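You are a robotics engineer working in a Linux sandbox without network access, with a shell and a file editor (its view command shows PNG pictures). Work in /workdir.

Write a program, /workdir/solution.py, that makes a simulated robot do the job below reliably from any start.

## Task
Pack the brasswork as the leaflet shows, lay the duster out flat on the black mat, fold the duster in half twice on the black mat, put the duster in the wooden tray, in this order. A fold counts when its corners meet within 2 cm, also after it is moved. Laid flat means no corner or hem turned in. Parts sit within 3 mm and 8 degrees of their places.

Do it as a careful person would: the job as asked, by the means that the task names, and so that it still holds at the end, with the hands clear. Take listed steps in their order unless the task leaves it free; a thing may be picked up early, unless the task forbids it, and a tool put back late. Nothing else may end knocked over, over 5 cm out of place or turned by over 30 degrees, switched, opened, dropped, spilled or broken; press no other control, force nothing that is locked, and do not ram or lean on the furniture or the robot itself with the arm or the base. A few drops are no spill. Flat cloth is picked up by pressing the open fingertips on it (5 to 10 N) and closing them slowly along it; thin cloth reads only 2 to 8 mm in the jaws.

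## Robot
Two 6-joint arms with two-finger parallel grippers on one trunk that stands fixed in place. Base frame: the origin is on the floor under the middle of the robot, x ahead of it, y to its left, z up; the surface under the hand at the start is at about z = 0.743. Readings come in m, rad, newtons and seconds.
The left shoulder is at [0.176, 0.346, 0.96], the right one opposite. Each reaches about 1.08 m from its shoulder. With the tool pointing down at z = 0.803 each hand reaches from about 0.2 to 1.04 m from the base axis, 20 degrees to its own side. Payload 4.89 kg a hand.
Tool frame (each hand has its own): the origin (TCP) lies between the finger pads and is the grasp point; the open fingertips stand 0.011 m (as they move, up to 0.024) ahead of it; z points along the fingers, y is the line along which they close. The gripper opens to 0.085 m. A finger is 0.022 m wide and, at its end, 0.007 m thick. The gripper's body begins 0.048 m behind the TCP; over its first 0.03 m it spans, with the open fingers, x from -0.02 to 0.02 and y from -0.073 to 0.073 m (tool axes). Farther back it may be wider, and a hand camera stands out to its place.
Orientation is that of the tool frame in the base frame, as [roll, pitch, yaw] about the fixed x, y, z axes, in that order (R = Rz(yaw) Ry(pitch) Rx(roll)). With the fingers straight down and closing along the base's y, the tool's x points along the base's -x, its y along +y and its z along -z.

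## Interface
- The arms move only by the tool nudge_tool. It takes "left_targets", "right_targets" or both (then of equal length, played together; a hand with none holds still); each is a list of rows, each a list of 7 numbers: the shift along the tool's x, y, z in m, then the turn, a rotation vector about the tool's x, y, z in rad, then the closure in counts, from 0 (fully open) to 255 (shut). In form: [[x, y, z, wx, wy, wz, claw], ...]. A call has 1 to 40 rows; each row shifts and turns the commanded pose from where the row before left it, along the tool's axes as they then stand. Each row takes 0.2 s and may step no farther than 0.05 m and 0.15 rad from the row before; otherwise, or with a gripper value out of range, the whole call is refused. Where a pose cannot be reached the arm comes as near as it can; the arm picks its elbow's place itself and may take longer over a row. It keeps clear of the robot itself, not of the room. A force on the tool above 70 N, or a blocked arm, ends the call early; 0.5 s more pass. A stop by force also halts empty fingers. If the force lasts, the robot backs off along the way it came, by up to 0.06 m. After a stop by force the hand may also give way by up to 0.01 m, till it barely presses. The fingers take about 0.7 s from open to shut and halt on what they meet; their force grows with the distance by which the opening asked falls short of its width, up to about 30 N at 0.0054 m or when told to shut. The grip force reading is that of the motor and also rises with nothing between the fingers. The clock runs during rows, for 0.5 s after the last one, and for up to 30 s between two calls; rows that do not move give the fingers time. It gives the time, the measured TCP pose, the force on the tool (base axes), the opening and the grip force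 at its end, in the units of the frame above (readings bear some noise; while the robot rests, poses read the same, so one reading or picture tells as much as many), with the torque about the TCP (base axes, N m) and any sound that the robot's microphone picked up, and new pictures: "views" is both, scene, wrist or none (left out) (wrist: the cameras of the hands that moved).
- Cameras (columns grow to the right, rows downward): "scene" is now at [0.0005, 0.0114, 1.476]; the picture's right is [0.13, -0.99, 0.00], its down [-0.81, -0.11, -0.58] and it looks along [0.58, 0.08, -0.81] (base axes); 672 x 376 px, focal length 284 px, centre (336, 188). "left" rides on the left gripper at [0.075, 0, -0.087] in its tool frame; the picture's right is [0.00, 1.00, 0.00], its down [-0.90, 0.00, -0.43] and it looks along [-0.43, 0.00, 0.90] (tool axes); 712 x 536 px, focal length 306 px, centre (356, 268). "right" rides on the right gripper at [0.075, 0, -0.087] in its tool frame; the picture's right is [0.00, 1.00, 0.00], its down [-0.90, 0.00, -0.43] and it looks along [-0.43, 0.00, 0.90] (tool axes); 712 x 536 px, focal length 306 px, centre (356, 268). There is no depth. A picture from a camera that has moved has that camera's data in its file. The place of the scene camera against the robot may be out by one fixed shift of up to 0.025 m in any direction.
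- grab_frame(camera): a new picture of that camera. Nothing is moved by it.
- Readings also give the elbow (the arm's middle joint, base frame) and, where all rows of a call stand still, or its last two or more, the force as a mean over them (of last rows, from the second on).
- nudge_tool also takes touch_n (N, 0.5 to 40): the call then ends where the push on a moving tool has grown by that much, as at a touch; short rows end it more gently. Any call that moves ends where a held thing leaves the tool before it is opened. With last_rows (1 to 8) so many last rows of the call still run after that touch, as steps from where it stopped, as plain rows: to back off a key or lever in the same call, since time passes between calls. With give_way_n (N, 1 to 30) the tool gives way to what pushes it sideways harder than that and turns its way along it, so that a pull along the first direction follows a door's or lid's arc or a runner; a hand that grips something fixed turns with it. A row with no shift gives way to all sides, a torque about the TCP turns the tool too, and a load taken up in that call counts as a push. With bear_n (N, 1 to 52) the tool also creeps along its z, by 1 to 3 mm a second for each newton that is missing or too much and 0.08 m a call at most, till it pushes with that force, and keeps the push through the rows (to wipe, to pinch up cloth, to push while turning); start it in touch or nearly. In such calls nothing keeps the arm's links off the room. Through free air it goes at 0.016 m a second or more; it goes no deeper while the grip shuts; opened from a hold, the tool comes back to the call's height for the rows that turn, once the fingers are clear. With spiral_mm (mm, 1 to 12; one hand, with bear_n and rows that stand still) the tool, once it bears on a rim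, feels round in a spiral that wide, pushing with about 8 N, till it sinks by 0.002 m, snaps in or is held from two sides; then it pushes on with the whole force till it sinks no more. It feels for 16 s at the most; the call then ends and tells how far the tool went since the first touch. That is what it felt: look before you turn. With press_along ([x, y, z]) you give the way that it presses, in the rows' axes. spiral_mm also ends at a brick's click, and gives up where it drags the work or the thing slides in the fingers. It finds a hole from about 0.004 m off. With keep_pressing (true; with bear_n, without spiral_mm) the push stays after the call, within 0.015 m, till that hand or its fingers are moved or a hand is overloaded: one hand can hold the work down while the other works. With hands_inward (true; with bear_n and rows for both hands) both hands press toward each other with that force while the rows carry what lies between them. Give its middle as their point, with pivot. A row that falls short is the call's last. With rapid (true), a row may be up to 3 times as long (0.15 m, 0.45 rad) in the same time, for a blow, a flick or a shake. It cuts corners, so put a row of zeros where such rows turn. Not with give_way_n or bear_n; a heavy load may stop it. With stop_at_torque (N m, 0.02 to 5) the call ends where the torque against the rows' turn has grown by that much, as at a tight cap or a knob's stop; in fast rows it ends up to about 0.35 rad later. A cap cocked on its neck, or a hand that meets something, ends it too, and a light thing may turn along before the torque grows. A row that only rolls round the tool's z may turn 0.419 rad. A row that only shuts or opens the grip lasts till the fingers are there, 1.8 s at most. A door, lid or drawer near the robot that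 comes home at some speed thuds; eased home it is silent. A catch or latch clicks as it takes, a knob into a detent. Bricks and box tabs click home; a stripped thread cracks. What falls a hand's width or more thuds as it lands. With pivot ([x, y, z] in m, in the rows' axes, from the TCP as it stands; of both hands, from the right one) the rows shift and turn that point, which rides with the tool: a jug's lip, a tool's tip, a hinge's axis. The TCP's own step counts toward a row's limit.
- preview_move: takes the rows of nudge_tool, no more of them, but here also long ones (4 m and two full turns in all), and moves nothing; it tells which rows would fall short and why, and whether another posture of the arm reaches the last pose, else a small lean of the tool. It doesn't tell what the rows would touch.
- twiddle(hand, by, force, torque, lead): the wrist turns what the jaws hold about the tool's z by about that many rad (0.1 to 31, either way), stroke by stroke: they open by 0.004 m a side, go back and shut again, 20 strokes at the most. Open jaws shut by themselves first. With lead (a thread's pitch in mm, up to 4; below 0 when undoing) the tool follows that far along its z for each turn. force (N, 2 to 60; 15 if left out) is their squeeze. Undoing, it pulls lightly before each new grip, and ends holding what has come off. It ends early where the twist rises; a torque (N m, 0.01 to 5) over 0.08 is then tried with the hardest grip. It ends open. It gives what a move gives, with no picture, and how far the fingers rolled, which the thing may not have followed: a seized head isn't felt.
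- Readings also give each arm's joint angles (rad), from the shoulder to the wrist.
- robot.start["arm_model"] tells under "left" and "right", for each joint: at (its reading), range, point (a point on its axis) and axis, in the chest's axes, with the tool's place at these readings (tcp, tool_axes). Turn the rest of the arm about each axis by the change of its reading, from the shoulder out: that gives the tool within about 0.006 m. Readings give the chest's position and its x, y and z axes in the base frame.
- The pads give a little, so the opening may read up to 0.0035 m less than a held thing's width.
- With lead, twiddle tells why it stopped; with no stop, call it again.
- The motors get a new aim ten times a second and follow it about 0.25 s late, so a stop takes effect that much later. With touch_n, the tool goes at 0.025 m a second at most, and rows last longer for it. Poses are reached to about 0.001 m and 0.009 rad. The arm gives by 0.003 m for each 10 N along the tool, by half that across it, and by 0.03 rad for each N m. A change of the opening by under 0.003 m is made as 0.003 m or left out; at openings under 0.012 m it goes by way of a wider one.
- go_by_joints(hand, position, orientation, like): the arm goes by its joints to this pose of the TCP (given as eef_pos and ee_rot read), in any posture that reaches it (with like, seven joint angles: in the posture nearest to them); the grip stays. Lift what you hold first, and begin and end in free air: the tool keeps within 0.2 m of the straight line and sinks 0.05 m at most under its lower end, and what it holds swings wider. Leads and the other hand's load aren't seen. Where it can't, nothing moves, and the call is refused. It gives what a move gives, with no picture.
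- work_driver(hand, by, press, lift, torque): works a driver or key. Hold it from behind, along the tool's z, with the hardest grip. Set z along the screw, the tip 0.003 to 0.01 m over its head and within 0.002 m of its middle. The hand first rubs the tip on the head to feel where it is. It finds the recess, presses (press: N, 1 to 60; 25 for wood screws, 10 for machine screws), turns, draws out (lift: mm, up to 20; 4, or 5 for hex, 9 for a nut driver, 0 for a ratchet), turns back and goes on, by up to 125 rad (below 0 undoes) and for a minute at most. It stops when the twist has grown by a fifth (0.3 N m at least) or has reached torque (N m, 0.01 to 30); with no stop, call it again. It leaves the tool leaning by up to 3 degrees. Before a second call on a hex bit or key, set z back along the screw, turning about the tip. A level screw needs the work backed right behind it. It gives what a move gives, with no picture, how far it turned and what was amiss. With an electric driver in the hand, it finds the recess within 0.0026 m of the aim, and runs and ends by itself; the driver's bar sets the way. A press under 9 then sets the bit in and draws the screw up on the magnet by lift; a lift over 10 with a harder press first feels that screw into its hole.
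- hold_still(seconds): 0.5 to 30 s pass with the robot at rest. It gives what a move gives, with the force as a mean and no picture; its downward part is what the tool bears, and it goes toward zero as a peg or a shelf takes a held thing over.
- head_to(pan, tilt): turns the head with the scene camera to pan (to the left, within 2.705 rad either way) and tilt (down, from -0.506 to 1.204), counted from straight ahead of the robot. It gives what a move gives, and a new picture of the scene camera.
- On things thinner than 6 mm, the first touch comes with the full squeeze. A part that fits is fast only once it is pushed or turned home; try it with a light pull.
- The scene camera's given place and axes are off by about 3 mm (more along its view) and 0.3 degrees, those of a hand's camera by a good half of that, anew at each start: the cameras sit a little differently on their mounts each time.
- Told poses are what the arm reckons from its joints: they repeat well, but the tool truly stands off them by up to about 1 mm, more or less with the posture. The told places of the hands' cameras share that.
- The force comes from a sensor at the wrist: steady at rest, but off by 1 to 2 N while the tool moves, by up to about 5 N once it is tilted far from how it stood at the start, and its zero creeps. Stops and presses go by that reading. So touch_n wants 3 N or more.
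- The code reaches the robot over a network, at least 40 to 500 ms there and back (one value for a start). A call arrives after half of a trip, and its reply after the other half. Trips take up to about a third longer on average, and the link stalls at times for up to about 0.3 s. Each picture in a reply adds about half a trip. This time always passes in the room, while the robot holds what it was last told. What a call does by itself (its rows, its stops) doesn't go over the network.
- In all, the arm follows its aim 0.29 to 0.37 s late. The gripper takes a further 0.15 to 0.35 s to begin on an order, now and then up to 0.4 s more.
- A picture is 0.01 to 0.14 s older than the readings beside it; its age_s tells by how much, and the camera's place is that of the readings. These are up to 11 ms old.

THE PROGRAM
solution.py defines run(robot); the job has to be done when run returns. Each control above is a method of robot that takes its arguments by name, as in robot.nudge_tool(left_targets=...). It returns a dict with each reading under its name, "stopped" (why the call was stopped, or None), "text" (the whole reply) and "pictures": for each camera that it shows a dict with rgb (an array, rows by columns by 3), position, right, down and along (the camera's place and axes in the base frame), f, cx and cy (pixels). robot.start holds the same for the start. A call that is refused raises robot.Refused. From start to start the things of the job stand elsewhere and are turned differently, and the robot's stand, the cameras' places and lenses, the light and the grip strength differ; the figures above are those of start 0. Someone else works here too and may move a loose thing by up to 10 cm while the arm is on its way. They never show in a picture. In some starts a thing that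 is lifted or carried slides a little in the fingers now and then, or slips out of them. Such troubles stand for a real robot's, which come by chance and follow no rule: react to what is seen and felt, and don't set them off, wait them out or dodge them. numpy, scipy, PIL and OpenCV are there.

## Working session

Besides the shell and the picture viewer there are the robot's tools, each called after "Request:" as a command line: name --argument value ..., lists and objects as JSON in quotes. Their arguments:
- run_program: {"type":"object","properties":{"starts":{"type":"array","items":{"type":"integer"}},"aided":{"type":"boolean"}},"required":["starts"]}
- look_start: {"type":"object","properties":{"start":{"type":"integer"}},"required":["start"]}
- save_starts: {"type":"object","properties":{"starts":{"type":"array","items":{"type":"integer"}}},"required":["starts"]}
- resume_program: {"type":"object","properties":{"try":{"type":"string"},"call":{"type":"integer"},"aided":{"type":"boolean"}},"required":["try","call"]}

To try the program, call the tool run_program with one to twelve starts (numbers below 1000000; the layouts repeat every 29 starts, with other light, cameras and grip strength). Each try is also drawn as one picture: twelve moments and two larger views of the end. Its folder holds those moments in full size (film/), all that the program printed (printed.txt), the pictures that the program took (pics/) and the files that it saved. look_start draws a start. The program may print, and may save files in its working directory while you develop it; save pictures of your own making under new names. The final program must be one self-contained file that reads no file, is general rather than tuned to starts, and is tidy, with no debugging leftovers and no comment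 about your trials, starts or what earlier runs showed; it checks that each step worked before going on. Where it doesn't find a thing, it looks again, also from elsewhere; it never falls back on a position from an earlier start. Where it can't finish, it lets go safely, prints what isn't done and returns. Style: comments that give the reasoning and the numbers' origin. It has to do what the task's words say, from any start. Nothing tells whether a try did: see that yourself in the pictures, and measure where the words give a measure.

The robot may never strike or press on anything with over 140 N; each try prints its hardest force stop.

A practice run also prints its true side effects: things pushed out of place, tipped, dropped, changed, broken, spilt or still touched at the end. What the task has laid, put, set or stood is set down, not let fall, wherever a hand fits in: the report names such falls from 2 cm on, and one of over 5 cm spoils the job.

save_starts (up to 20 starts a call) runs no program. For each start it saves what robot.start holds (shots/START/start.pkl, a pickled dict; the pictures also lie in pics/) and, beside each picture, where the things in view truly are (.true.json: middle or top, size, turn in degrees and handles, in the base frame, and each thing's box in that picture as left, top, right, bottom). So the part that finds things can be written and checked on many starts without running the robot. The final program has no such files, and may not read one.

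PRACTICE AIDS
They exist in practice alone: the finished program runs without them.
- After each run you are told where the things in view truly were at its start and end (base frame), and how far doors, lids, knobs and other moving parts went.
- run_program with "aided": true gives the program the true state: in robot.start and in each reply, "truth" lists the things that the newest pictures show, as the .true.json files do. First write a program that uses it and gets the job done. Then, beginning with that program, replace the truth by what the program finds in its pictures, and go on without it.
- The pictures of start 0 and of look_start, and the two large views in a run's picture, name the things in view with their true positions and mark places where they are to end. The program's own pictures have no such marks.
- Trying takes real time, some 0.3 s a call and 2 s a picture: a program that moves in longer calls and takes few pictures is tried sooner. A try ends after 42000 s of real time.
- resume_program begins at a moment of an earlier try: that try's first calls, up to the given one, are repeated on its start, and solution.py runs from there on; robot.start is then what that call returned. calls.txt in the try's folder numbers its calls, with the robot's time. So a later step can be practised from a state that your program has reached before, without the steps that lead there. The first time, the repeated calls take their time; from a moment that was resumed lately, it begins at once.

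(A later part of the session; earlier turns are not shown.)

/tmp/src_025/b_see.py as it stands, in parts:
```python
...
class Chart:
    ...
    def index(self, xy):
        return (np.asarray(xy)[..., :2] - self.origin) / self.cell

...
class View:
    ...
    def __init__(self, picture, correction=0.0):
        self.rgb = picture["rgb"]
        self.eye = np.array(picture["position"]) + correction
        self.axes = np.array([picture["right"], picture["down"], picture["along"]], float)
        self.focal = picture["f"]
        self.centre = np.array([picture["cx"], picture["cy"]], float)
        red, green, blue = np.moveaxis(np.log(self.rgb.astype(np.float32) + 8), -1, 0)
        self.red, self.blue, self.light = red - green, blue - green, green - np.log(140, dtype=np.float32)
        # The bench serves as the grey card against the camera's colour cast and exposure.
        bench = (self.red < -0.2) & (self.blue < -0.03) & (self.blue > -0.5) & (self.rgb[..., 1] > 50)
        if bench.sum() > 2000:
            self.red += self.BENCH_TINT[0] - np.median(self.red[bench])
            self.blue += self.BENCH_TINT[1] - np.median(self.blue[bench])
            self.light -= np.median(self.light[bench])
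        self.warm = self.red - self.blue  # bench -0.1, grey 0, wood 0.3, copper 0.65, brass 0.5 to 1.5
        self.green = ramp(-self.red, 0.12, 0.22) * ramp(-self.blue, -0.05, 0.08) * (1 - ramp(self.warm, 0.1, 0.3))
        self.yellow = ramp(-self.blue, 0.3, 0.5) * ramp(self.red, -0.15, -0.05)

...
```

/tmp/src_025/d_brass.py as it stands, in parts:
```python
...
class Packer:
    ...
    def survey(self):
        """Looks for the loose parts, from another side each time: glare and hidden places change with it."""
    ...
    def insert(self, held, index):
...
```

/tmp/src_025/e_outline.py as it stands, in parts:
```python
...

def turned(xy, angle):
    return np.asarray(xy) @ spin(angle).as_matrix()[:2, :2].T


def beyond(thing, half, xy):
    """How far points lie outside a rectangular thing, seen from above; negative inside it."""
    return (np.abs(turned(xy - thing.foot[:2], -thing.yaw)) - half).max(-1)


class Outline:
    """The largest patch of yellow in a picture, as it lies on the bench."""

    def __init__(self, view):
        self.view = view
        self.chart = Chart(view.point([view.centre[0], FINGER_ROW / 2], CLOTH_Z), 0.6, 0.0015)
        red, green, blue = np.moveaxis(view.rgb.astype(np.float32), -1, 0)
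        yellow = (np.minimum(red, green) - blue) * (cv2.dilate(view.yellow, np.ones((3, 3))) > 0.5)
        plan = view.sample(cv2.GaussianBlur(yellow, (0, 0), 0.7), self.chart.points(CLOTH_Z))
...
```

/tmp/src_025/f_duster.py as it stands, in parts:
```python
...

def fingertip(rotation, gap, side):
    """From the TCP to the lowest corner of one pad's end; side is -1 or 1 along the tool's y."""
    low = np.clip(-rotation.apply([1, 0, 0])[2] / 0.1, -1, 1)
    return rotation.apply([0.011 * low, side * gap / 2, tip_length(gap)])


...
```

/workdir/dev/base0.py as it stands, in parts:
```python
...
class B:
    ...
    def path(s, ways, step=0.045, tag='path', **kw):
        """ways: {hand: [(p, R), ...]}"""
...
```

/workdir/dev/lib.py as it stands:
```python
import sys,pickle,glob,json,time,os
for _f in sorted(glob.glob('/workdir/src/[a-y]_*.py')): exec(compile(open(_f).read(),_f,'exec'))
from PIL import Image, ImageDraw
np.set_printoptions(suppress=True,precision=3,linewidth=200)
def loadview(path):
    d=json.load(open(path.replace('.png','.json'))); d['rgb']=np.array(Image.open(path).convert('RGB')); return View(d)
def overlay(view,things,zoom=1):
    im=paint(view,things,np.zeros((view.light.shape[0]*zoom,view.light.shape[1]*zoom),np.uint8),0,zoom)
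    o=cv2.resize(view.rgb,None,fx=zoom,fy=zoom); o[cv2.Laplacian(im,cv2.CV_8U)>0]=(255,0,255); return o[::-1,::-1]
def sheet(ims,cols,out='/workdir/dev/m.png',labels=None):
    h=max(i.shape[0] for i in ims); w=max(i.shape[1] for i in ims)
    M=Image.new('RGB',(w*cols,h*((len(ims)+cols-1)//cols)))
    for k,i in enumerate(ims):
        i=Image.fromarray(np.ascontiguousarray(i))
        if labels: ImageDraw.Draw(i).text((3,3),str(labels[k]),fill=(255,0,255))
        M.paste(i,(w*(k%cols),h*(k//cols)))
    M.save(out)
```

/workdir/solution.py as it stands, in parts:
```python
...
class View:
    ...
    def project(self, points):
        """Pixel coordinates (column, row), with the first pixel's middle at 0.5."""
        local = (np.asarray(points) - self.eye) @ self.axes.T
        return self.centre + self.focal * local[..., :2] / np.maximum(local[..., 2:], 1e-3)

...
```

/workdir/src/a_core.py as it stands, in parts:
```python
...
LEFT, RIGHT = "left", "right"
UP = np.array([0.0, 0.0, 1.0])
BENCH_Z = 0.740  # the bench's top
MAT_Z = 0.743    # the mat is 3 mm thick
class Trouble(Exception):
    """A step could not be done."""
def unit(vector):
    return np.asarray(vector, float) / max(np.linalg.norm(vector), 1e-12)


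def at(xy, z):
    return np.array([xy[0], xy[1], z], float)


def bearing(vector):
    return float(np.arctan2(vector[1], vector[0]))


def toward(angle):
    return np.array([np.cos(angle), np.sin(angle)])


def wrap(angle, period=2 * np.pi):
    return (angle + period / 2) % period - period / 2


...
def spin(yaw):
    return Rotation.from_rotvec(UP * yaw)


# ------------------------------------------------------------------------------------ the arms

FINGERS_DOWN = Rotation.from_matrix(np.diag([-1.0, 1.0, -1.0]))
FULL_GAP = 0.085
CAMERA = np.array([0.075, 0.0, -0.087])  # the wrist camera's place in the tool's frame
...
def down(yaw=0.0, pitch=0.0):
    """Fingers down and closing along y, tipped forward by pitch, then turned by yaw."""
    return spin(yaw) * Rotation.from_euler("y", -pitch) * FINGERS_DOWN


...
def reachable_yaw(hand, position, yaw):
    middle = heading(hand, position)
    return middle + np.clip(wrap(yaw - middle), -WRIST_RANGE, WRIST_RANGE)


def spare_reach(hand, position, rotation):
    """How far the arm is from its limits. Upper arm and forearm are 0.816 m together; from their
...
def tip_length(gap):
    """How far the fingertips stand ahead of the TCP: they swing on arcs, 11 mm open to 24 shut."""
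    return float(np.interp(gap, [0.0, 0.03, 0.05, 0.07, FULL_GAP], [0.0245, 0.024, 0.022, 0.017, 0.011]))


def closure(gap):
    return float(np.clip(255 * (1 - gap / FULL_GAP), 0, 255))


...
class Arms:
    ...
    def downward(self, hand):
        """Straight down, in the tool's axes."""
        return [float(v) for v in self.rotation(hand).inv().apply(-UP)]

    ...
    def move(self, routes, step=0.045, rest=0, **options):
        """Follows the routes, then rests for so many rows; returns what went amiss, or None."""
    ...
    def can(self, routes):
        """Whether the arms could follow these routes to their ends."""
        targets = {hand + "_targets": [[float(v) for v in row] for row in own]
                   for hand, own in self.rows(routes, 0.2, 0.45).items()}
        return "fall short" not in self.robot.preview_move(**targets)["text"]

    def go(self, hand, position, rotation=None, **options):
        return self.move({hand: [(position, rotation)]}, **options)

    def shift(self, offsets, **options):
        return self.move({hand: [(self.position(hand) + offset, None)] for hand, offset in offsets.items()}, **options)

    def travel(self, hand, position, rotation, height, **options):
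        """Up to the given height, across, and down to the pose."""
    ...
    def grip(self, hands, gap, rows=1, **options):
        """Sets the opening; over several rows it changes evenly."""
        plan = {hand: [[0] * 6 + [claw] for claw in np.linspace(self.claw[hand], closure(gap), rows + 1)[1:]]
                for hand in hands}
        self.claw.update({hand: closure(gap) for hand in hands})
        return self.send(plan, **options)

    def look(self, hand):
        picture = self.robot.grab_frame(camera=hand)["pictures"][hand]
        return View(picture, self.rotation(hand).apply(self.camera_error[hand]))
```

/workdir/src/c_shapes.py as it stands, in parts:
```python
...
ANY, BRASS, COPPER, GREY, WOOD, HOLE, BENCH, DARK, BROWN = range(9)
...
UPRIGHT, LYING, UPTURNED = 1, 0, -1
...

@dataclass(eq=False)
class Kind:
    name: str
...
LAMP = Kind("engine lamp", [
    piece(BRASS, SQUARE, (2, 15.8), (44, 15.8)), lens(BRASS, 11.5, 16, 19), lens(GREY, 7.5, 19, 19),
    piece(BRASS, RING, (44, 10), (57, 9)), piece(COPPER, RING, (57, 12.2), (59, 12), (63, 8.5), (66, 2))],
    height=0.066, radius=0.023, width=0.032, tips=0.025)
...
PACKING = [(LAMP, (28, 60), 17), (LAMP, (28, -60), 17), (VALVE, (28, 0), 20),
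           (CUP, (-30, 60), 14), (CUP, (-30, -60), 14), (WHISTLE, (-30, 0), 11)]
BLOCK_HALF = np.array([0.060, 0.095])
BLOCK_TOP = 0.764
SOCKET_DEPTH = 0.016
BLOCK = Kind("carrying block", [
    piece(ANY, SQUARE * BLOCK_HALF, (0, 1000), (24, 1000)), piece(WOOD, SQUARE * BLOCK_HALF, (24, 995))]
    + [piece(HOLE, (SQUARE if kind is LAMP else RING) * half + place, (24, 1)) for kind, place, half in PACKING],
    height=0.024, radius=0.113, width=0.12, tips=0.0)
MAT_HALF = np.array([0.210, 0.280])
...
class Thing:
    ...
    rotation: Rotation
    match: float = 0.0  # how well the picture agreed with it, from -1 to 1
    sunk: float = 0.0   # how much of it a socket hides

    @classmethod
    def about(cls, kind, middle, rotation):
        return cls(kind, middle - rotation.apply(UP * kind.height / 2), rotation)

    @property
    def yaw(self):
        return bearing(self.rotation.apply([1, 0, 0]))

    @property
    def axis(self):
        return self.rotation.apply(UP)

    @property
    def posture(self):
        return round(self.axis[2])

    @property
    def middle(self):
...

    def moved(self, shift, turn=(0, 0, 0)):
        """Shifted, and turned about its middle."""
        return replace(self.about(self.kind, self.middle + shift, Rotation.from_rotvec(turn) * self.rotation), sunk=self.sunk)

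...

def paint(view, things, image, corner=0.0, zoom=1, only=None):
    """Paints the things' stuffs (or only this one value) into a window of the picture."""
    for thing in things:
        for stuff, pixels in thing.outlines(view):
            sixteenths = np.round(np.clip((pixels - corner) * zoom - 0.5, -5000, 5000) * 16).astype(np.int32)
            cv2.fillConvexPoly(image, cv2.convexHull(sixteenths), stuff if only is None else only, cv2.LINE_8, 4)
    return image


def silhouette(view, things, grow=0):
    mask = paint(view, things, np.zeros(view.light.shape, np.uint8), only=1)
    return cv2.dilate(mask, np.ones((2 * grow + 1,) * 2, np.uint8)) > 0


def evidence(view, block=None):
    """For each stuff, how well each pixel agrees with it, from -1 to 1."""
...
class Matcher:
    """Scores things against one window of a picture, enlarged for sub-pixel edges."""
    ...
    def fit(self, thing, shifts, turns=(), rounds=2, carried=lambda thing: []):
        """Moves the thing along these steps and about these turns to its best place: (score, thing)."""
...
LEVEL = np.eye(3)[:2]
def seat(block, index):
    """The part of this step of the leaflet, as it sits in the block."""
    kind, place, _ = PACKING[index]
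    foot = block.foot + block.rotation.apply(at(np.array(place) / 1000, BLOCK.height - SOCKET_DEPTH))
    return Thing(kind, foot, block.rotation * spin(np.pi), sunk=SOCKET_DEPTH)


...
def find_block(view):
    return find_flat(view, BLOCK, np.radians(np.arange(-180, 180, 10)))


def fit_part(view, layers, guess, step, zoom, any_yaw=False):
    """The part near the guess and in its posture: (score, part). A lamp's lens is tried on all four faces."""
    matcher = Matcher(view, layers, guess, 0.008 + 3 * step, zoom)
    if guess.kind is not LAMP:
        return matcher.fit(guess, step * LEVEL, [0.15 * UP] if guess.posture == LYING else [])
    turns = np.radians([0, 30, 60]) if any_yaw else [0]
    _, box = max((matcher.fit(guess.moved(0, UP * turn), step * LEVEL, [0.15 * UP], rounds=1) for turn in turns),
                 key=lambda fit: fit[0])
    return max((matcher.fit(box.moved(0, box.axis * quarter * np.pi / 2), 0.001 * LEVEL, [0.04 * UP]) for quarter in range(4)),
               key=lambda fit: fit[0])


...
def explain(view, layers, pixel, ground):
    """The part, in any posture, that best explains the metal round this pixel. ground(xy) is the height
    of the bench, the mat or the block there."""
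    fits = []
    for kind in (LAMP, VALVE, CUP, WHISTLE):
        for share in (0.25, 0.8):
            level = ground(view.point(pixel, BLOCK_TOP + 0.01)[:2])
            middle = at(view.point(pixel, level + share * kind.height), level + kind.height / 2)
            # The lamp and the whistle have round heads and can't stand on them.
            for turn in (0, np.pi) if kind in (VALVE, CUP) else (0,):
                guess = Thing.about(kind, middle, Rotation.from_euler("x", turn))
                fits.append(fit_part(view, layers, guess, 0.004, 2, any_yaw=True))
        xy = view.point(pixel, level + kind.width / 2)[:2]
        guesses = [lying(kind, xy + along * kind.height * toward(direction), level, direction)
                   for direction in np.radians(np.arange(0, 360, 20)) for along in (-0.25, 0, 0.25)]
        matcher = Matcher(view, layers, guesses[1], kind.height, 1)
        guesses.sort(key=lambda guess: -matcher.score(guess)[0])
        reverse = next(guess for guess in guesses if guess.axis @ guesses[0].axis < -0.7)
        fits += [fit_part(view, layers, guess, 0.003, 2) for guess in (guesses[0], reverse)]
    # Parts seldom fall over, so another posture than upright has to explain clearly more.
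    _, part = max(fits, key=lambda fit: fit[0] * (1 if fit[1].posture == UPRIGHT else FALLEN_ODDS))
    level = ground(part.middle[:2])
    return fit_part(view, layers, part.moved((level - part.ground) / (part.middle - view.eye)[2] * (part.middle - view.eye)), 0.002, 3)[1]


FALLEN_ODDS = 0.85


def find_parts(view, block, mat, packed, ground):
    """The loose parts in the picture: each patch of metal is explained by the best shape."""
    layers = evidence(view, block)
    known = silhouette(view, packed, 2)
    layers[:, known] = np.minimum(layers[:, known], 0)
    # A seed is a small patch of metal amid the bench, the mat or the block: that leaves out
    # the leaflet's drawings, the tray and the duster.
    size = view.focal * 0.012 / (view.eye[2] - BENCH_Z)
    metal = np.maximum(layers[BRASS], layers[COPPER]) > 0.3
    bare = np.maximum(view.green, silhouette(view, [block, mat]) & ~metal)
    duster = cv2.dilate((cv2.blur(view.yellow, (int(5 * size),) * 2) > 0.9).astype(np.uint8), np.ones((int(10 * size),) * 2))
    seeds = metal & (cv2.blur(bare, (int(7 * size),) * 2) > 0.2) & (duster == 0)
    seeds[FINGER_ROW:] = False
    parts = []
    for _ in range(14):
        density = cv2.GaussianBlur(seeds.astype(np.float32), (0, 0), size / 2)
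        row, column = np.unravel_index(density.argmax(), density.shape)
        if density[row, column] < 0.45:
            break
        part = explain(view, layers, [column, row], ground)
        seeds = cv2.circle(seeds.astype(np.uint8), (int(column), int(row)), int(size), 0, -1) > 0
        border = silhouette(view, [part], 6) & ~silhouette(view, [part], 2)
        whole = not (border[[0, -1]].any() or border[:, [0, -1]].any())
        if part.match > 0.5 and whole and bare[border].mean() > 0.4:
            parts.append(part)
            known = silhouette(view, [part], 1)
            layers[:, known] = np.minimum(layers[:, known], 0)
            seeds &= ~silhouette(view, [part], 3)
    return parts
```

View /workdir/dev/m.png

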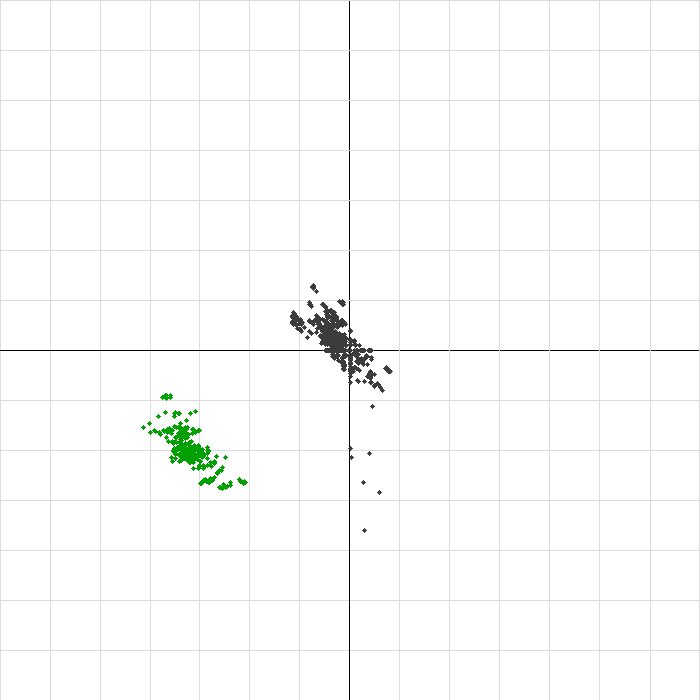

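```bash
cd /workdir; python - <<'E'
s=open('src/b_see.py').read()
old=s[s.index("        # The bench serves as the grey card"):s.index("        if bench.sum() > 2000:")]
new='''        # The bench serves as the grey card against the camera's colour cast and exposure. A cast trades
        # red for blue, so their sum tells the bench (-0.5) from grey (0) beforehand.
        bench = (np.abs(self.red + self.blue + 0.5) < 0.2) & (self.red < 0) & (self.blue > -0.45) & (self.rgb[..., 1] > 50)
'''
s=s.replace(old,new); open('src/b_see.py','w').write(s)
E
cat > /tmp/v.py <<'E'
import sys; sys.path.insert(0,'/workdir/dev')
from p3 import *
b=Thing(BLOCK,np.array([0.5686,0.4483,0.74]),spin(-0.007))
for k in (6,8,11):
    v=loadview('/workdir/runs/023_start79/pics/%03d_left.png'%k); L=evidence(v)
    r=Matcher(v,L,b,0.012,2).fit(b,0.002*np.vstack([LEVEL,unit(b.middle-v.eye)]),[0.01*UP])[1]; print(r.foot*1000,r.match)
for n,ks in ((31,(120,122)),(38,(116,134,137))):
  for k in ks:
    v=loadview(f'/workdir/runs/011_start{n}/pics/{k:03d}_left.png')
    sv=pickle.load(open(f'/workdir/runs/010_start{n}/survey.pkl','rb'))['truth']; tb=[t for t in sv if t['name']=='carrying block'][0]
    block=Thing(BLOCK,at(tb['centre'],BENCH_Z),spin(np.radians(tb['yaw']+90)))
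    fill=[1,2,3,4,5] if n==31 else [0,1,2,3]
    block=Matcher(v,evidence(v),block,0.012,2).fit(block,0.002*LEVEL,[0.01*UP],carried=lambda b:[seat(b,i) for i in fill])[1]
    L=evidence(v,block); o=[]
    for i in range(6):
        w=seat(block,i); p=fit_part(v,L,w,0.002,2)[1]
        o.append('%.2f %.1f %.0f'%(p.match,1000*np.linalg.norm(p.foot-w.foot),np.degrees(wrap(p.yaw-w.yaw))))
    print(n,k,'%.2f'%block.match,' | '.join(o))
E
python /tmp/v.py; grep -n -i -E "inspect|CLOSE_LOOK|INSERT" runs/011_start30/log.txt | cut -c1-170 | head -30; grep -c . runs/011_start30/log.txt
```

```text
[571.589 446.397 741.994] 0.9471841
[568.825 446.759 743.004] 0.9213911
[568.487 444.234 741.799] 0.9481651
31 120 0.90 -0.97 9.4 56 | 0.41 1.6 175 | 0.22 0.4 0 | 0.63 1.4 0 | 0.77 1.7 0 | 0.61 0.3 0
31 122 0.90 0.00 71.2 9 | 0.32 0.7 -0 | 0.27 0.4 0 | 0.78 0.5 0 | 0.57 1.8 0 | 0.66 0.2 0
38 116 0.88 0.21 1.0 -94 | 0.39 1.7 -0 | -0.06 0.6 0 | 0.27 2.1 0 | 0.00 62.2 0 | 0.00 59.8 0
38 134 0.90 0.26 1.0 3 | 0.57 0.4 0 | 0.37 0.6 0 | 0.51 0.7 0 | 0.00 52.5 0 | 0.00 58.8 0
38 137 0.90 0.50 1.0 1 | 0.35 1.5 0 | 0.28 0.2 0 | 0.71 0.7 0 | 0.00 50.5 0 | 0.00 51.0 0
22:CLOSE_LOOK engine lamp [0.6317 0.6374 0.74  ] yaw -1.106 m 0.80 (err mm [0.4 1.  0. ] tilt 0 yaw 27.0) 
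41:INSERT np.True_ [([0.48, 0.574, 0.773], -112.0, 0), ([0.695, 0.556, 0.781], -90.0, 0)]
44:CLOSE_LOOK engine lamp [0.4828 0.5741 0.74  ] yaw 2.758 m 0.87 (err mm [1.4 0.6 0. ] tilt 0 yaw -112.0) 
63:INSERT np.True_ [([0.696, 0.436, 0.781], -90.0, 0), ([0.695, 0.556, 0.781], -90.0, 0)]
66:CLOSE_LOOK safety valve [0.4725 0.4798 0.74  ] yaw 0.000 m 0.78 (err mm [0.5 0.8 0. ] tilt 0 yaw -158.0) 
85:INSERT np.True_ [([0.697, 0.495, 0.777], -157.0, 0)]
88:CLOSE_LOOK grease cup [0.5294 0.7032 0.74  ] yaw 0.000 m 0.70 (err mm [0.4 1.2 0. ] tilt 0 yaw -57.0) 
104:INSERT np.True_ [([0.566, 0.459, 0.758], 110.0, 0), ([0.512, 0.707, 0.758], -55.0, 0)]
107:CLOSE_LOOK grease cup [0.567 0.46  0.74 ] yaw 0.000 m 0.86 (err mm [1. 1. 0.] tilt 0 yaw 110.0) 
126:INSERT np.True_ [([0.64, 0.435, 0.766], 73.0, 0), ([0.512, 0.707, 0.758], -55.0, 0)]
129:CLOSE_LOOK whistle [0.5497 0.4006 0.74  ] yaw 0.000 m 0.83 (err mm [0.7 0.6 0.5] tilt 0 yaw 80.0) 
148:INSERT np.True_ [([0.64, 0.495, 0.785], 80.0, 0)]
158:INSPECT None {5}
200
```

```bash
cd /workdir; python - <<'E'
s=open('src/c_shapes.py').read()
s=s.replace('''    def moved(self, shift, turn=(0, 0, 0)):''','''    @property
    def believable(self):
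        """In front of the block, a part's dull sides count against it."""
        return self.match > (0.15 if self.ground > MAT_Z + 0.01 else 0.5)

    def moved(self, shift, turn=(0, 0, 0)):''')
s=s.replace("        if part.match > 0.5 and whole and bare[border].mean() > 0.4:","        if part.believable and whole and bare[border].mean() > 0.4:")
s=s.replace("else FALLEN_ODDS))","else 0.85))").replace("FALLEN_ODDS = 0.85\n\n\n","")
s=s.replace('''def find_parts(view, block, mat, packed, ground):
    """The loose parts in the picture: each patch of metal is explained by the best shape."""
    layers = evidence(view, block)
    known = silhouette(view, packed, 2)
    layers[:, known] = np.minimum(layers[:, known], 0)
''','''def discount(view, layers, things):
    """The evidence without what these known things account for."""
    return np.where(silhouette(view, things, 2), np.minimum(layers, 0), layers)


def find_parts(view, block, mat, packed, ground):
    """The loose parts in the picture: each patch of metal is explained by the best shape."""
    layers = discount(view, evidence(view, block), packed)
''')
s=s.replace('''            known = silhouette(view, [part], 1)
            layers[:, known] = np.minimum(layers[:, known], 0)
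''','''            layers = discount(view, layers, [part])
''')
s=s.replace('''def fit_part(view, layers, guess''','''def fit_part(view, layers, guess''')
s+='''

def sits(view, layers, block, index):
    """Whether the part of this step is seen in its socket, the right way round, and no metal lies about it."""
    wanted = seat(block, index)
    _, part = fit_part(view, layers, wanted, 0.002, 2)
    border = silhouette(view, [part], 9) & ~silhouette(view, [part], 4)
    # An empty socket scores -1; a seated part at least -0.1, also where it mirrors the dark wood.
    return (part.match > -0.3 and np.linalg.norm(part.foot - wanted.foot) < 0.003
            and abs(wrap(part.yaw - wanted.yaw)) < np.radians(8)
            and (np.maximum(layers[BRASS], layers[COPPER])[border] > 0.3).mean() < 0.12)
'''
open('src/c_shapes.py','w').write(s)
# move shared helpers ahead
e=open('src/e_outline.py').read()
blk=e[e.index("def turned(xy, angle):"):e.index("class Outline:")]
e=e.replace(blk,'')
open('src/e_outline.py','w').write(e)
a=open('src/a_core.py').read()
a=a.replace('''    return Rotation.from_rotvec(UP * yaw)

''','''    return Rotation.from_rotvec(UP * yaw)


def turned(xy, angle):
    return np.asarray(xy) @ spin(angle).as_matrix()[:2, :2].T

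''',1)
f=open('src/f_duster.py').read()
ft=f[f.index("def fingertip("):f.index("@dataclass\nclass Hold")]
f=f.replace(ft,''); open('src/f_duster.py','w').write(f)
a=a.replace("def closure(gap):",ft+"def closure(gap):")
open('src/a_core.py','w').write(a)
s=open('src/c_shapes.py').read()
s=s.replace("def paint(view, things,",'''def beyond(thing, half, xy):
    """How far points lie outside a rectangular thing, seen from above; negative inside it."""
    return (np.abs(turned(xy - thing.foot[:2], -thing.yaw)) - half).max(-1)


def paint(view, things,''')
open('src/c_shapes.py','w').write(s)
E
cat > src/d_brass.py <<'E'


# ----------------------------------------------------------------------- packing the brasswork

CLEAR_Z = 0.865  # with the TCP this high the fingertips pass over every part, loose or packed
SURVEY_Z = 1.09  # from here one picture takes in the block and the parts, and the hand clears the leaflet
LOOKOUTS = [(0.55, 0.50), (0.68, 0.45), (0.45, 0.55), (0.60, 0.25), (0.60, 0.70), (0.60, 0.05)]
# From the block's middle; glare and what the fingers hide change from one to the next.
SURVEYS = [(0.0, 0.06), (0.08, 0.10), (-0.07, -0.02), (-0.04, -0.25), (-0.07, 0.18), (0.13, -0.08), (0.0, -0.45)]
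# A fallen part is taken with the hand tipped forward by this much, and raised by tipping the hand
# back through a quarter turn: at both ends the gripper's body and its camera clear the bench.
TUMBLE_PITCH = 0.55


def cloud(things):
    """Points on the things' edges, under a centimetre apart."""
    clouds = [np.zeros((0, 3))]
    for thing in things:
        for (_, points, _, _), across in product(thing.kind.pieces, (False, True)):
            ends = np.roll(points, len(points) // 2 if across else 1, 0)
            lines = np.linspace(points, ends, int(thing.kind.radius / 0.004) + 2)
            clouds.append(thing.foot + thing.rotation.apply(lines.reshape(-1, 3)))
    return np.vstack(clouds)


def room(position, rotation, gap, points):
    """The least distance from the hand, coming in along its fingers, to these points."""
    x, y, z = rotation.inv().apply(points - position).T
    tip = tip_length(gap)
    # (x from, x to, |y| from, |y| to, foremost z) of the pads, the knuckles, the body and the camera.
    boxes = [(-0.011, 0.011, gap / 2, gap / 2 + 0.013, tip), (-0.02, 0.02, -1, gap / 2 + 0.035, tip - 0.032),
             (-0.04, 0.04, -1, 0.073, -0.07), (0.0, 0.105, -1, 0.04, -0.06)]
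    return min(np.max([back - x, x - front, near - abs(y), abs(y) - far, z - end], axis=0).min()
               for back, front, near, far, end in boxes)


@dataclass
class Grasp:
    position: np.ndarray
    yaw: float
    pitch: float
    width: float
    skew: float  # of the hand against a lying part's way from head to foot
    merit: float = 0.0

    @property
    def rotation(self):
        return down(self.yaw, self.pitch)

    @property
    def gap(self):
        return min(self.width + 0.014, FULL_GAP)

    def before(self, z):
        """The pose at this height on the way in along the fingers."""
        pointing = self.rotation.apply(UP)
        return self.position + pointing * (z - self.position[2]) / pointing[2], self.rotation

    def like(self, other):
        return (np.linalg.norm(self.position - other.position) < 0.01
                and (self.rotation.inv() * other.rotation).magnitude() < 0.35)


class Packer:
    """The left hand puts the six parts into the block, in the leaflet's order."""

    def __init__(self, arms):
        self.arms = arms
        self.block = None
        self.mat = None
        self.loose = []
        self.tried = set()   # the leaflet's steps whose parts were brought to their sockets
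        self.filled = set()  # and those whose parts were last seen in them
        self.failed = []     # grasps that didn't work

    def packed(self, block=None):
        return [seat(block or self.block, index) for index in sorted(self.filled)]

    def obstacles(self):
        return cloud([self.block, *self.packed(), *self.loose])

    def ground(self, xy):
        if beyond(self.block, BLOCK_HALF, xy) < 0:
            return BLOCK_TOP
        return MAT_Z if beyond(self.mat, MAT_HALF, xy) < 0 else BENCH_Z

    def pack(self, mat):
        self.mat = mat
        for index in 2 * list(range(len(PACKING))):  # the second round is for what is then still missing
            for _ in range(10):
                part = None if index in self.filled else self.choose(PACKING[index][0])
                if part is None:
                    break
                self.bring(part, index)
        missing = [kind.name for index, (kind, _, _) in enumerate(PACKING) if index not in self.filled]
        if missing:
            raise Trouble("not in the block: " + ", ".join(missing))

    def bring(self, part, index):
        """One try at this part: into its socket if it stands, else onto the mat and nearer to standing."""
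        part, grasp = self.approach(part)
        if grasp is None:
            return
        held = self.take(part, grasp)
        inserting = held is not None and part.posture == UPRIGHT
        if inserting and self.insert(held, index):
            self.let_go(grasp.width + 0.010)
        elif held is None or not self.set_aside(held, grasp):
            self.let_go(grasp.gap)
            self.loose = []  # it has fallen or isn't where it seemed, and others may have been moved
        if inserting:
            self.tried.add(index)
            self.inspect(index)

    # Looking

    def look_from(self, position, rotation):
        self.arms.claw[LEFT] = 0
        self.arms.travel(LEFT, position, rotation, CLEAR_Z, rest=2)
        return self.arms.look(LEFT)

    def locate_block(self):
        for xy in LOOKOUTS:
            block = find_block(self.look_from(at(xy, SURVEY_Z), down(0, -0.25)))
            if block is not None:
                self.block = block
                return
        raise Trouble("the carrying block is not to be seen")

    def refit_block(self, view, depth=False):
        """The block near its known place in this picture; with depth, also along the line of sight."""
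        steps = np.vstack([LEVEL, unit(self.block.middle - view.eye)]) if depth else LEVEL
        matcher = Matcher(view, evidence(view), self.block, 0.012, 2)
        return matcher.fit(self.block, 0.002 * steps, [0.01 * UP], carried=self.packed)[1]

    def calibrate(self):
        """Finds the block, and how the camera is off on its mount. The sockets leave a millimetre of play,
        the camera may be out by two; but its error turns with the wrist, and the block stays where it is."""
        for middle in (0.0, 0.4, -0.4):
            self.locate_block()
            sums, blocks = [], []
            for yaw in middle + np.array([-1.5, 0.0, 1.5]):
                # With the TCP 45 mm past the block's middle, no finger hides a socket.
                view = self.look_from(at(self.block.foot[:2] + 0.045 * toward(yaw), 0.875), down(yaw))
                blocks.append(self.refit_block(view, depth=True))
                sums.append(np.c_[np.eye(3)[:, :2], -self.arms.rotation(LEFT).as_matrix()])
            sums, seen = np.vstack(sums), np.hstack([block.foot - BENCH_Z * UP for block in blocks])
            answer = np.linalg.lstsq(sums, seen, rcond=None)[0]
            if np.abs(sums @ answer - seen).max() < 0.0015 and min(block.match for block in blocks) > 0.7:
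                self.arms.camera_error[LEFT] = answer[2:]
                self.block = Thing(BLOCK, at(answer, BENCH_Z), Rotation.concatenate([b.rotation for b in blocks]).mean())
                return
        # Without it, the hand has to feel for the sockets more often.

    def remember(self, parts):
        self.loose = [old for old in self.loose if all(np.linalg.norm(old.middle - new.middle) > 0.02 for new in parts)]
        self.loose += parts

    def choose(self, kind):
        """The loose part of this kind that is easiest to take, or None. Before the hand goes down among
        the parts it looks for all of them, so as to keep clear of each."""
        for looks, offset in enumerate(SURVEYS + [None]):
            choice = [part for part in self.loose if part.kind is kind]
            if offset is None or (choice and (looks >= 3 or len(self.loose) + len(self.filled) >= len(PACKING))):
                return max(choice, key=lambda part: max((g.merit for g in self.grasps(part)), default=-1), default=None)
            view = self.look_from(at(self.block.foot[:2] + offset, SURVEY_Z), down(0, -0.25))
            self.remember(find_parts(view, self.block, self.mat, self.packed(), self.ground))

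    def inspect(self, newest):
        """Sees which parts sit in their sockets; one that is missed is looked for from two more sides."""
        seated = set()
        for side in (0.0, 0.5, -0.5):
            for _ in range(2):
                # From here the camera looks at the lenses over the round row, and no finger is in its way.
                view = self.look_from(at(self.block.foot, 0.90), down(self.block.yaw + side, 0.15))
                block = self.refit_block(view)
                if block.match > 0.7:
                    break
                self.locate_block()
            if np.linalg.norm(block.foot - self.block.foot) > 0.002 or abs(wrap(block.yaw - self.block.yaw)) > 0.02:
                self.block = block  # it has been moved
            layers = evidence(view, block)
            seated |= {index for index in self.tried - seated if sits(view, layers, block, index)}
            if seated >= self.filled | {newest}:
                break
        self.filled = seated

    # Picking

    def grasps(self, part):
        """The ways to take this part that are within reach, the best first."""
        kind = part.kind
        pitches = [0.0, -0.15, 0.15, -0.3, 0.3] + [TUMBLE_PITCH] * (part.posture != UPRIGHT)
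        if part.posture == LYING:
            # Taken this far from its foot, it stands on the mat before the tipped fingers touch that.
            spot = part.foot + max(0.022, kind.height - 0.036) * part.axis
            ways = [(bearing(-part.axis) + skew, skew, *((part.middle, kind.height) if lengthwise else (spot, kind.width)))
                    for skew, lengthwise in ((0, False), (np.pi, False), (np.pi / 2, True), (-np.pi / 2, True))]
        elif kind is LAMP:  # by its plain sides, the lens toward the camera
            ways = [(part.yaw + np.pi, 0, part.foot, kind.width)]
        else:
            ways = [(yaw, 0, part.foot, kind.width) for yaw in np.radians(np.arange(-165, 166, 15))]
        tips = part.ground + (0.002 if part.posture == LYING else kind.tips)
        points = cloud([self.block, *self.packed(), *(other for other in self.loose if other is not part)])
        points = points[np.linalg.norm(points - part.middle, axis=1) < np.linalg.norm(points - part.middle, axis=1).min() + 0.17]
        grasps = []
        for (yaw, skew, spot, width), pitch in product(ways, pitches):
            yaw = reachable_yaw(LEFT, spot, yaw)
            rotation = down(yaw, pitch)
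            grasp = Grasp(at(spot, tips + 0.01), yaw, pitch, width, skew)
            grasp.position, _ = grasp.before(tips - fingertip(rotation, width, 0)[2])
            if spare_reach(LEFT, grasp.position, rotation) < 0.005 or (pitch == TUMBLE_PITCH and skew):
                continue
            free = room(grasp.position, rotation, grasp.gap, points)
            wrist = grasp.position - 0.242 * rotation.apply(UP)
            plainness = -0.002 * abs(wrap(yaw - self.block.yaw)) - 0.01 * abs(pitch)
            if part.posture != UPRIGHT:
                plainness = plainness / 4 - 0.008 * (pitch != TUMBLE_PITCH) - 0.008 * (width > kind.width)
            grasp.merit = (min(free, 0.012) + 4 * min(free - 0.003, 0) + plainness - 0.01 * sum(map(grasp.like, self.failed))
                           - 0.5 * max(wrist[0] - self.mat.foot[0] - 0.16, 0))  # the leaflet stands behind the mat
            grasps.append(grasp)
        return sorted(grasps, key=lambda grasp: -grasp.merit)

    def plan(self, part):
        for grasp in self.grasps(part)[:12]:
            over = grasp.before(CLEAR_Z + 0.01)
            if self.arms.can({LEFT: [(at(self.arms.position(LEFT), over[0][2]), None), over, (grasp.position, None)]}):
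                return grasp
        return None

    def approach(self, part):
        """Stands the hand before the part and measures it from there, till the plan no longer changes.
        Returns the part and its grasp; no grasp where it isn't what it seemed."""
        grasp = self.plan(part)
        for _ in range(4):
            if grasp is None:
                break
            self.arms.claw[LEFT] = closure(grasp.gap)
            self.arms.travel(LEFT, *grasp.before(part.ground + 0.11), CLEAR_Z, rest=2)
            view = self.arms.look(LEFT)
            layers = discount(view, evidence(view, self.block), self.packed())
            seen = explain(view, layers, view.project(part.middle), self.ground)
            self.loose.remove(part)
            self.remember([seen] if seen.believable else [])
            if not seen.believable or seen.kind is not part.kind:
                break
            part, last, grasp = seen, grasp, self.plan(seen)
            if grasp is not None and grasp.like(last):
                return part, grasp
        return part, None

    def take(self, part, grasp):
        """Grips the part; returns it in the tool's frame, or None if that failed."""
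        arms = self.arms
        arms.claw[LEFT] = closure(grasp.gap)
        arms.go(LEFT, *grasp.before(cloud([part])[:, 2].max() + 0.032))
        touched = arms.go(LEFT, grasp.position, grasp.rotation, step=0.01, rest=1, touch_n=8)
        if np.linalg.norm(arms.position(LEFT) - grasp.position) < 0.004:
            if touched:  # the bench, under a lying part
                arms.shift({LEFT: 0.002 * UP})
            arms.grip([LEFT], grasp.width - 0.003, rows=3)
            # The pads give by about a millimetre. A fallen part may be held by its waist or its flange.
            if self.holding() and (part.posture != UPRIGHT or abs(arms.gap(LEFT) - grasp.width + 0.001) < 0.004):
                self.loose.remove(part)
                return self.in_tool(self.centred(part))
        self.failed.append(grasp)
        return None

    def holding(self):
        self.arms.grip([LEFT], 0.0)
        return self.arms.gap(LEFT) > 0.006

    def centred(self, part):
        """The part as the closing jaws have left it: midway between them and, if it stands, square to them."""
        rotation = self.arms.rotation(LEFT)
        across = rotation.apply([0, 1, 0])
        foot = part.foot - across * ((part.middle - self.arms.position(LEFT)) @ across)
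        return Thing(part.kind, foot, spin(bearing(rotation.apply([1, 0, 0]))) if part.posture == UPRIGHT else part.rotation)

    def in_tool(self, part):
        back = self.arms.rotation(LEFT).inv()
        return Thing(part.kind, back.apply(part.foot - self.arms.position(LEFT)), back * part.rotation)

    def in_room(self, held):
        rotation = self.arms.rotation(LEFT)
        return Thing(held.kind, self.arms.position(LEFT) + rotation.apply(held.foot), rotation * held.rotation)

    def let_go(self, gap):
        arms = self.arms
        arms.grip([LEFT], max(gap, arms.gap(LEFT) + 0.008), rows=2)
        back = arms.position(LEFT) - 0.05 * arms.rotation(LEFT).apply(UP)
        arms.move({LEFT: [(back, None), (at(back, max(back[2], CLEAR_Z)), None)]}, step=0.03)

    # Carrying

    def way_to(self, held, position, rotation):
        """The route to over this pose at the lowest level that clears everything near the straight way."""
        start, points = self.arms.position(LEFT), self.obstacles()
        own = cloud([self.in_room(held)]) - start
        way, offsets = (position - start)[:2], (points - start)[:, :2]
        passing = np.linalg.norm(offsets - np.outer(np.clip(offsets @ way / max(way @ way, 1e-9), 0, 1), way), axis=1)
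        # (how far aside, how far under the TCP) the part, the fingers and the camera reach.
        reaches = [(np.linalg.norm(own[:, :2], axis=1).max() + 0.01, -own[:, 2].min()), (0.06, 0.026), (0.14, -0.01)]
        height = max(start[2] + 0.015, position[2],
                     *(points[passing < aside, 2].max(initial=0) + under + 0.012 for aside, under in reaches))
        return [(at(start, height), None), (at(position, height), rotation)]

    def carry(self, route, step, **options):
        """Returns whether the part got there. It may slip from the jaws on the way."""
        return self.arms.move({LEFT: route}, step=step, **options) is None and self.arms.gap(LEFT) > 0.006

    def insert(self, held, index):
        """Lowers the held part into its socket; returns whether it went in."""
        arms = self.arms
        target = seat(self.block, index)
        rotation = target.rotation * held.rotation.inv()
        position = at(target.foot, BLOCK_TOP + 0.004) - rotation.apply(held.foot)
        lift, over = self.way_to(held, position, rotation)
        if not (self.carry([lift], 0.025) and self.carry([over], 0.035, rest=1)
                and self.carry([(position + 0.008 * UP, rotation)], 0.02, rest=1)):
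            return False
        # A part that has slid in the jaws touches early; 4 mm deep, the socket has it.
        arms.go(LEFT, position - (SOCKET_DEPTH + 0.01) * UP, rotation, step=0.004, touch_n=5)
        if self.in_room(held).foot[2] > BLOCK_TOP - 0.004 and self.holding():
            arms.grip([LEFT], 0.0, rows=3, bear_n=8, spiral_mm=5, press_along=arms.downward(LEFT))
        return self.in_room(held).foot[2] < BLOCK_TOP - 0.004

    def set_aside(self, held, grasp):
        """Sets the held part down on a free spot of the mat, where the hand has room to take it anew.
        Returns False, with the jaws still shut, if they have lost it."""
        arms = self.arms
        if not self.holding():
            return False
        points = self.obstacles()
        spots = [self.mat.foot[:2] + offset for offset in ([-0.02, 0.14], [0.05, 0.05], [-0.08, 0.04], [0.07, 0.19])]
        for xy, way in product(spots, (-np.pi / 2, -0.9, -2.1, np.pi / 2)):
            yaw = reachable_yaw(LEFT, xy, way + grasp.skew)
            rotation = down(yaw, grasp.pitch - np.pi / 2 * (grasp.pitch == TUMBLE_PITCH))
            position = at(xy, MAT_Z + 0.01 - rotation.apply(cloud([held]))[:, 2].min())
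            route = self.way_to(held, at(xy, MAT_Z + 0.07), down(yaw, grasp.pitch))
            route += [(route[-1][0], rotation), (position, rotation)]
            free = np.linalg.norm(points[:, :2] - xy, axis=1).min() > 0.06 and room(position, rotation, grasp.gap, points) > 0.01
            if free and arms.can({LEFT: route}):
                self.carry(route, 0.03, rest=1)
                break
        if not self.holding():
            return False
        lowest = cloud([self.in_room(held)])[:, 2].min()
        arms.shift({LEFT: (BENCH_Z - 0.005 - lowest) * UP}, step=0.003, touch_n=5)
        self.remember([self.in_room(held)])
        self.let_go(arms.gap(LEFT) + 0.024)
        return True
E
grep -n "def stow" -A32 runs/021_start58/solution.py | head -50; grep -n "^P = " -A3 runs/021_start58/solution.py runs/019_start0/solution.py
```

```text
1228:    def stow(self, outline):
1229-        """Draws the folded duster by its thick edge over the rim and lays it in the middle of the tray."""
1230-        arms = self.arms
1231-        tab = P['tab'][2]
1232-        middle = outline.corners[[NEAR_RIGHT, FAR_RIGHT]].mean(0)
1233-        inward = unit(outline.centre - middle)
1234-        hold = Hold(RIGHT, outline.edge(middle, -inward) + tab * inward, inward, 0.0)
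1235-        arms.withdraw({LEFT: self.parked(LEFT)}, CLEAR_Z)
1236-        if not self.take(hold, 4, tab):
1237-            self.let_go([hold])
1238-            return False
1239-        self.peek([hold], 'taken')
1240-        back = toward(np.pi / 2 + wrap(self.tray.yaw, np.pi / 2))
1241-        end = self.tray.foot[:2] - back * (SIDE / 4 - tab + P['right'])
1242-        there = Hold(RIGHT, end, back, 0.0)
1243-        height = P['carry']
1244-        tip = at(end, CLOTH_Z + 0.015)
1245-        arms.move({RIGHT: [hold.pose(at(hold.pin - height * inward, CLOTH_Z + height), 0.0, -0.3),
1246-                           there.pose(at(end + height * back, CLOTH_Z + height), 0.0, -0.1), there.pose(tip, 0.0, 0.0)]}, step=0.018)
1247-        held = self.holding([hold])
1248-        self.peek([hold], 'carried')
1249-        self.let_go([there])
1250-        return held
1251-
1252-# ---- development harness (not part of the final program)
1253-import sys, traceback, pickle, functools
1254-np.set_printoptions(suppress=True, precision=4, linewidth=220)
1255-TRUTH = {'now': None}
1256-class Spy:
1257-    def __init__(s, robot):
1258-        s._r = robot; s.start = robot.start; s.Refused = robot.Refused; s.n = 0; TRUTH['now'] = robot.start.get('truth')
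1259-    def __getattr__(s, name):
1260-        f = getattr(s._r, name)
runs/021_start58/solution.py:876:P = dict(lean=(0.0, 0.0), release=0.035, arc=0.085, short=(0.003, -0.003), carry=0.11, high=0.006, tab=(0.035, 0.043, 0.055), force=12, iron=7, slidegap=0.012, along=(0.07, 0.06),
runs/021_start58/solution.py-877-         shift=((0.005, -0.005), (0.0, 0.0)), right=0.018)
runs/021_start58/solution.py-878-
runs/021_start58/solution.py-879-
--
runs/019_start0/solution.py:876:P = dict(lean=0.0, release=0.035, arc=0.085, short=0.008, carry=0.085, high=0.006, tab=(0.037, 0.045, 0.065), force=14, iron=7, aside=0.0, slidegap=0.012, way=(0.7, 0.7), far=0.07)
runs/019_start0/solution.py-877-
runs/019_start0/solution.py-878-
runs/019_start0/solution.py-879-def fingertip(rotation, gap, side):
```

```bash
cd /workdir; grep -n "def take" -A42 runs/019_start0/solution.py | cut -c1-190; grep -n "def stow" -A30 runs/019_start0/solution.py | cut -c1-190; cat dev/stw.py dev/steps.py
```

```text
1111:    def take(self, hold, layers, tab):
1112-        """Gathers the edge into the jaws; returns whether they have cloth."""
1113-        arms, hand = self.arms, hold.hand
1114-        # The outer finger starts beyond the cloth, but on the mat: it would jam against the mat's edge.
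1115-        span = tab + np.clip(-beyond(self.mat, MAT_HALF, hold.pin - tab * hold.inward) - 0.004, 0.003, 0.009)
1116-
1117-        def pose(gap, drop):  # the outer finger stands lower by the cloth's thickness, to catch every layer
1118-            return hold.pose(at(hold.pin, MAT_Z + drop), gap, -min(drop / (gap + 0.007), 0.25))
1119-
1120-        def bear(gaps, drop):
1121-            steps = [(arms.position(hand), arms.rotation(hand))] + [pose(gap, drop) for gap in gaps]
1122-            rows = [[*r0.inv().apply((p1 - p0) * [1, 1, 0]), *(r0.inv() * r1).as_rotvec().clip(-0.08, 0.08), closure(gap)]
1123-                    for (p0, r0), (p1, r1), gap in zip(steps, steps[1:], gaps)]
1124-            arms.send({hand: rows}, bear_n=P['force'])
1125-        drop = layers * LAYER
1126-        position, rotation = pose(span, drop)
1127-        arms.claw[hand] = closure(span)
1128-        if arms.move({hand: [(at(position, OVER_Z), rotation), (position + 0.02 * UP, None), (position + 0.002 * UP, None)]}):
1129-            return False
1130-        bear([span] * 7, drop)
1131-        for change in (0.001, 0.001, 0.0007, 0.0005):
1132-            share = self.load_share(hold)
1133-            print('    share', share, drop)
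1134-            if abs(share) < 0.4:
1135-                break
1136-            drop += change * np.sign(share)
1137-            bear([span] * 3, drop)
1138-        # In two calls: the tips swing forward as they shut, and the push is set anew with each call.
1139-        for gaps in np.split(np.linspace(span, 0, 15)[1:], 2):
1140-            bear(gaps, drop)
1141-        arms.grip([hand], 0.0, rows=2)
1142-        return self.holding([hold])
1143-
1144-    def holding(self, holds):
1145-        return all(self.arms.gap(hold.hand) > 0.0008 for hold in holds)
1146-
1147-    def let_go(self, holds):
1148-        hands = [hold.hand for hold in holds]
1149-        self.arms.grip(hands, 0.035, rows=2)
1150-        self.arms.move({hand: [(at(self.arms.position(hand), OVER_Z), None)] for hand in hands}, step=0.03)
1151-
1152-    def release(self, holds, tips, lean, tab, level, sideways):
1153-        """Opens away from the outer finger, which then unrolls the gathered edge and presses it flat."""
1209:    def stow(self, outline):
1210-        """Draws the folded duster by its thick edge over the rim and lays it in the middle of the tray."""
1211-        arms = self.arms
1212-        tab = P['tab'][2]
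1213-        middle = outline.corners[[NEAR_RIGHT, FAR_RIGHT]].mean(0)
1214-        inward = unit(outline.centre - middle)
1215-        hold = Hold(RIGHT, outline.edge(middle, -inward) + tab * inward, inward, 0.0)
1216-        arms.withdraw({LEFT: self.parked(LEFT)}, CLEAR_Z)
1217-        if not self.take(hold, 4, tab):
1218-            self.let_go([hold])
1219-            return False
1220-        back = toward(np.pi / 2 + wrap(self.tray.yaw, np.pi / 2))
1221-        end = self.tray.foot[:2] - back * (SIDE / 4 - tab)
1222-        there = Hold(RIGHT, end, back, 0.0)
1223-        height = P['carry']
1224-        tip = at(end, CLOTH_Z + 0.015)
1225-        arms.move({RIGHT: [hold.pose(at(hold.pin - height * inward, CLOTH_Z + height), 0.0, -0.3),
1226-                           there.pose(at(end + height * back, CLOTH_Z + height), 0.0, -0.1), there.pose(tip, 0.0, 0.0)]}, step=0.018)
1227-        held = self.holding([hold])
1228-        self.let_go([there])
1229-        return held
1230-
1231-# ---- development harness (not part of the final program)
1232-import sys, traceback, pickle, functools
1233-np.set_printoptions(suppress=True, precision=4, linewidth=220)
1234-TRUTH = {'now': None}
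1235-class Spy:
1236-    def __init__(s, robot):
1237-        s._r = robot; s.start = robot.start; s.Refused = robot.Refused; s.n = 0; TRUTH['now'] = robot.start.get('truth')
1238-    def __getattr__(s, name):
1239-        f = getattr(s._r, name)
import sys,re,numpy as np
def rel(l):
    C=np.array([eval(x) for x in re.findall(r'\[-?\d+,-?\d+,-?\d+\]',l)[:4]]); return C
def f(C): return ''.join('(%d,%d,%d)'%tuple(c-C[0]) for c in C[1:])
for d in sys.argv[1:]:
    L=open(d+'/log.txt').read().split('\n')
    i=[k for k,l in enumerate(L) if l.startswith('FOLD2')]
    if not i: continue
    before=[l for l in L[:i[0]] if l.startswith('DUSTER')][-1]
    after=[l for l in L[i[0]:] if l.startswith('DUSTER')]
    if not after: continue
    gaps=[re.findall(r'gap ([\d.]+)',l)[-1] for l in L[i[0]:] if 'R[' in l and 'gap' in l]
    gaps=[g for g in gaps if float(g)<0.0135][-2:]
    st=[k for k,l in enumerate(L) if l.startswith('STOW')]
    fin=[l for l in L[st[-1]:] if l.startswith('DUSTER')][0] if st else after[-1]
    A,B=rel(before),rel(fin)
    mx=lambda C:np.linalg.norm(C[:,None]-C[None],axis=2).max()
    print(d[5:], f(A),'%2.0f'%mx(A),'->',f(B),'%2.0f'%mx(B),' d',f((B-A)),gaps)
import sys,re,numpy as np
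g=lambda l:np.array([eval(x) for x in re.findall(r'\[[-\d,]+\]',l)])
f=lambda v:'('+','.join('%d'%x for x in v)+')'
part=sys.argv[1]
for D in sys.argv[2:]:
    L=open(D+'/log.txt').read().split('\n'); print(D[9:],L[0])
    if part not in L: continue
    i=L.index(part); base=g([l for l in L[:i] if l.startswith('DUSTER')][-1]); out=[]
    print('    start',''.join(f(base[k]-base[0]) for k in (1,2,3)))
    last=None
    for l in L[i+1:]:
        if l.startswith('FOLD2'): break
        if l.startswith('DUSTER ') and l.split()[1][0]!='[':
            C=g(l); w=l.split(); tag=''.join(w[2:4]) if w[1]=='note' else w[1]
            if part=='FOLD1' and (tag[1:4] in('bea','shu','pit') or tag=='taken'): out.append(tag+':'+','.join('%d'%v for v in (C-base)[[0,3],1]))
            elif part=='FOLD1' and tag[1:] in('lifted','over'): out.append(tag+':'+','.join('%d'%v for v in (C-base)[[0,3],1]))
            elif part=='FOLD2' and tag[1:4]=='bea': pass
            else: out.append(tag+''.join(f(C[k]-C[0]) for k in (1,2,3)))
        if l.startswith(('TAKE F','FOLD F','STOW F')) or 'limit' in l: out.append('!'+(l[:10] if 'limit' not in l else re.search(r'#\d+',l).group(0)+re.search(r'at \d+ N',l).group(0))+('\n   ' if l[0] in 'FS' else ''))
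    print('   ',' '.join(out))
```

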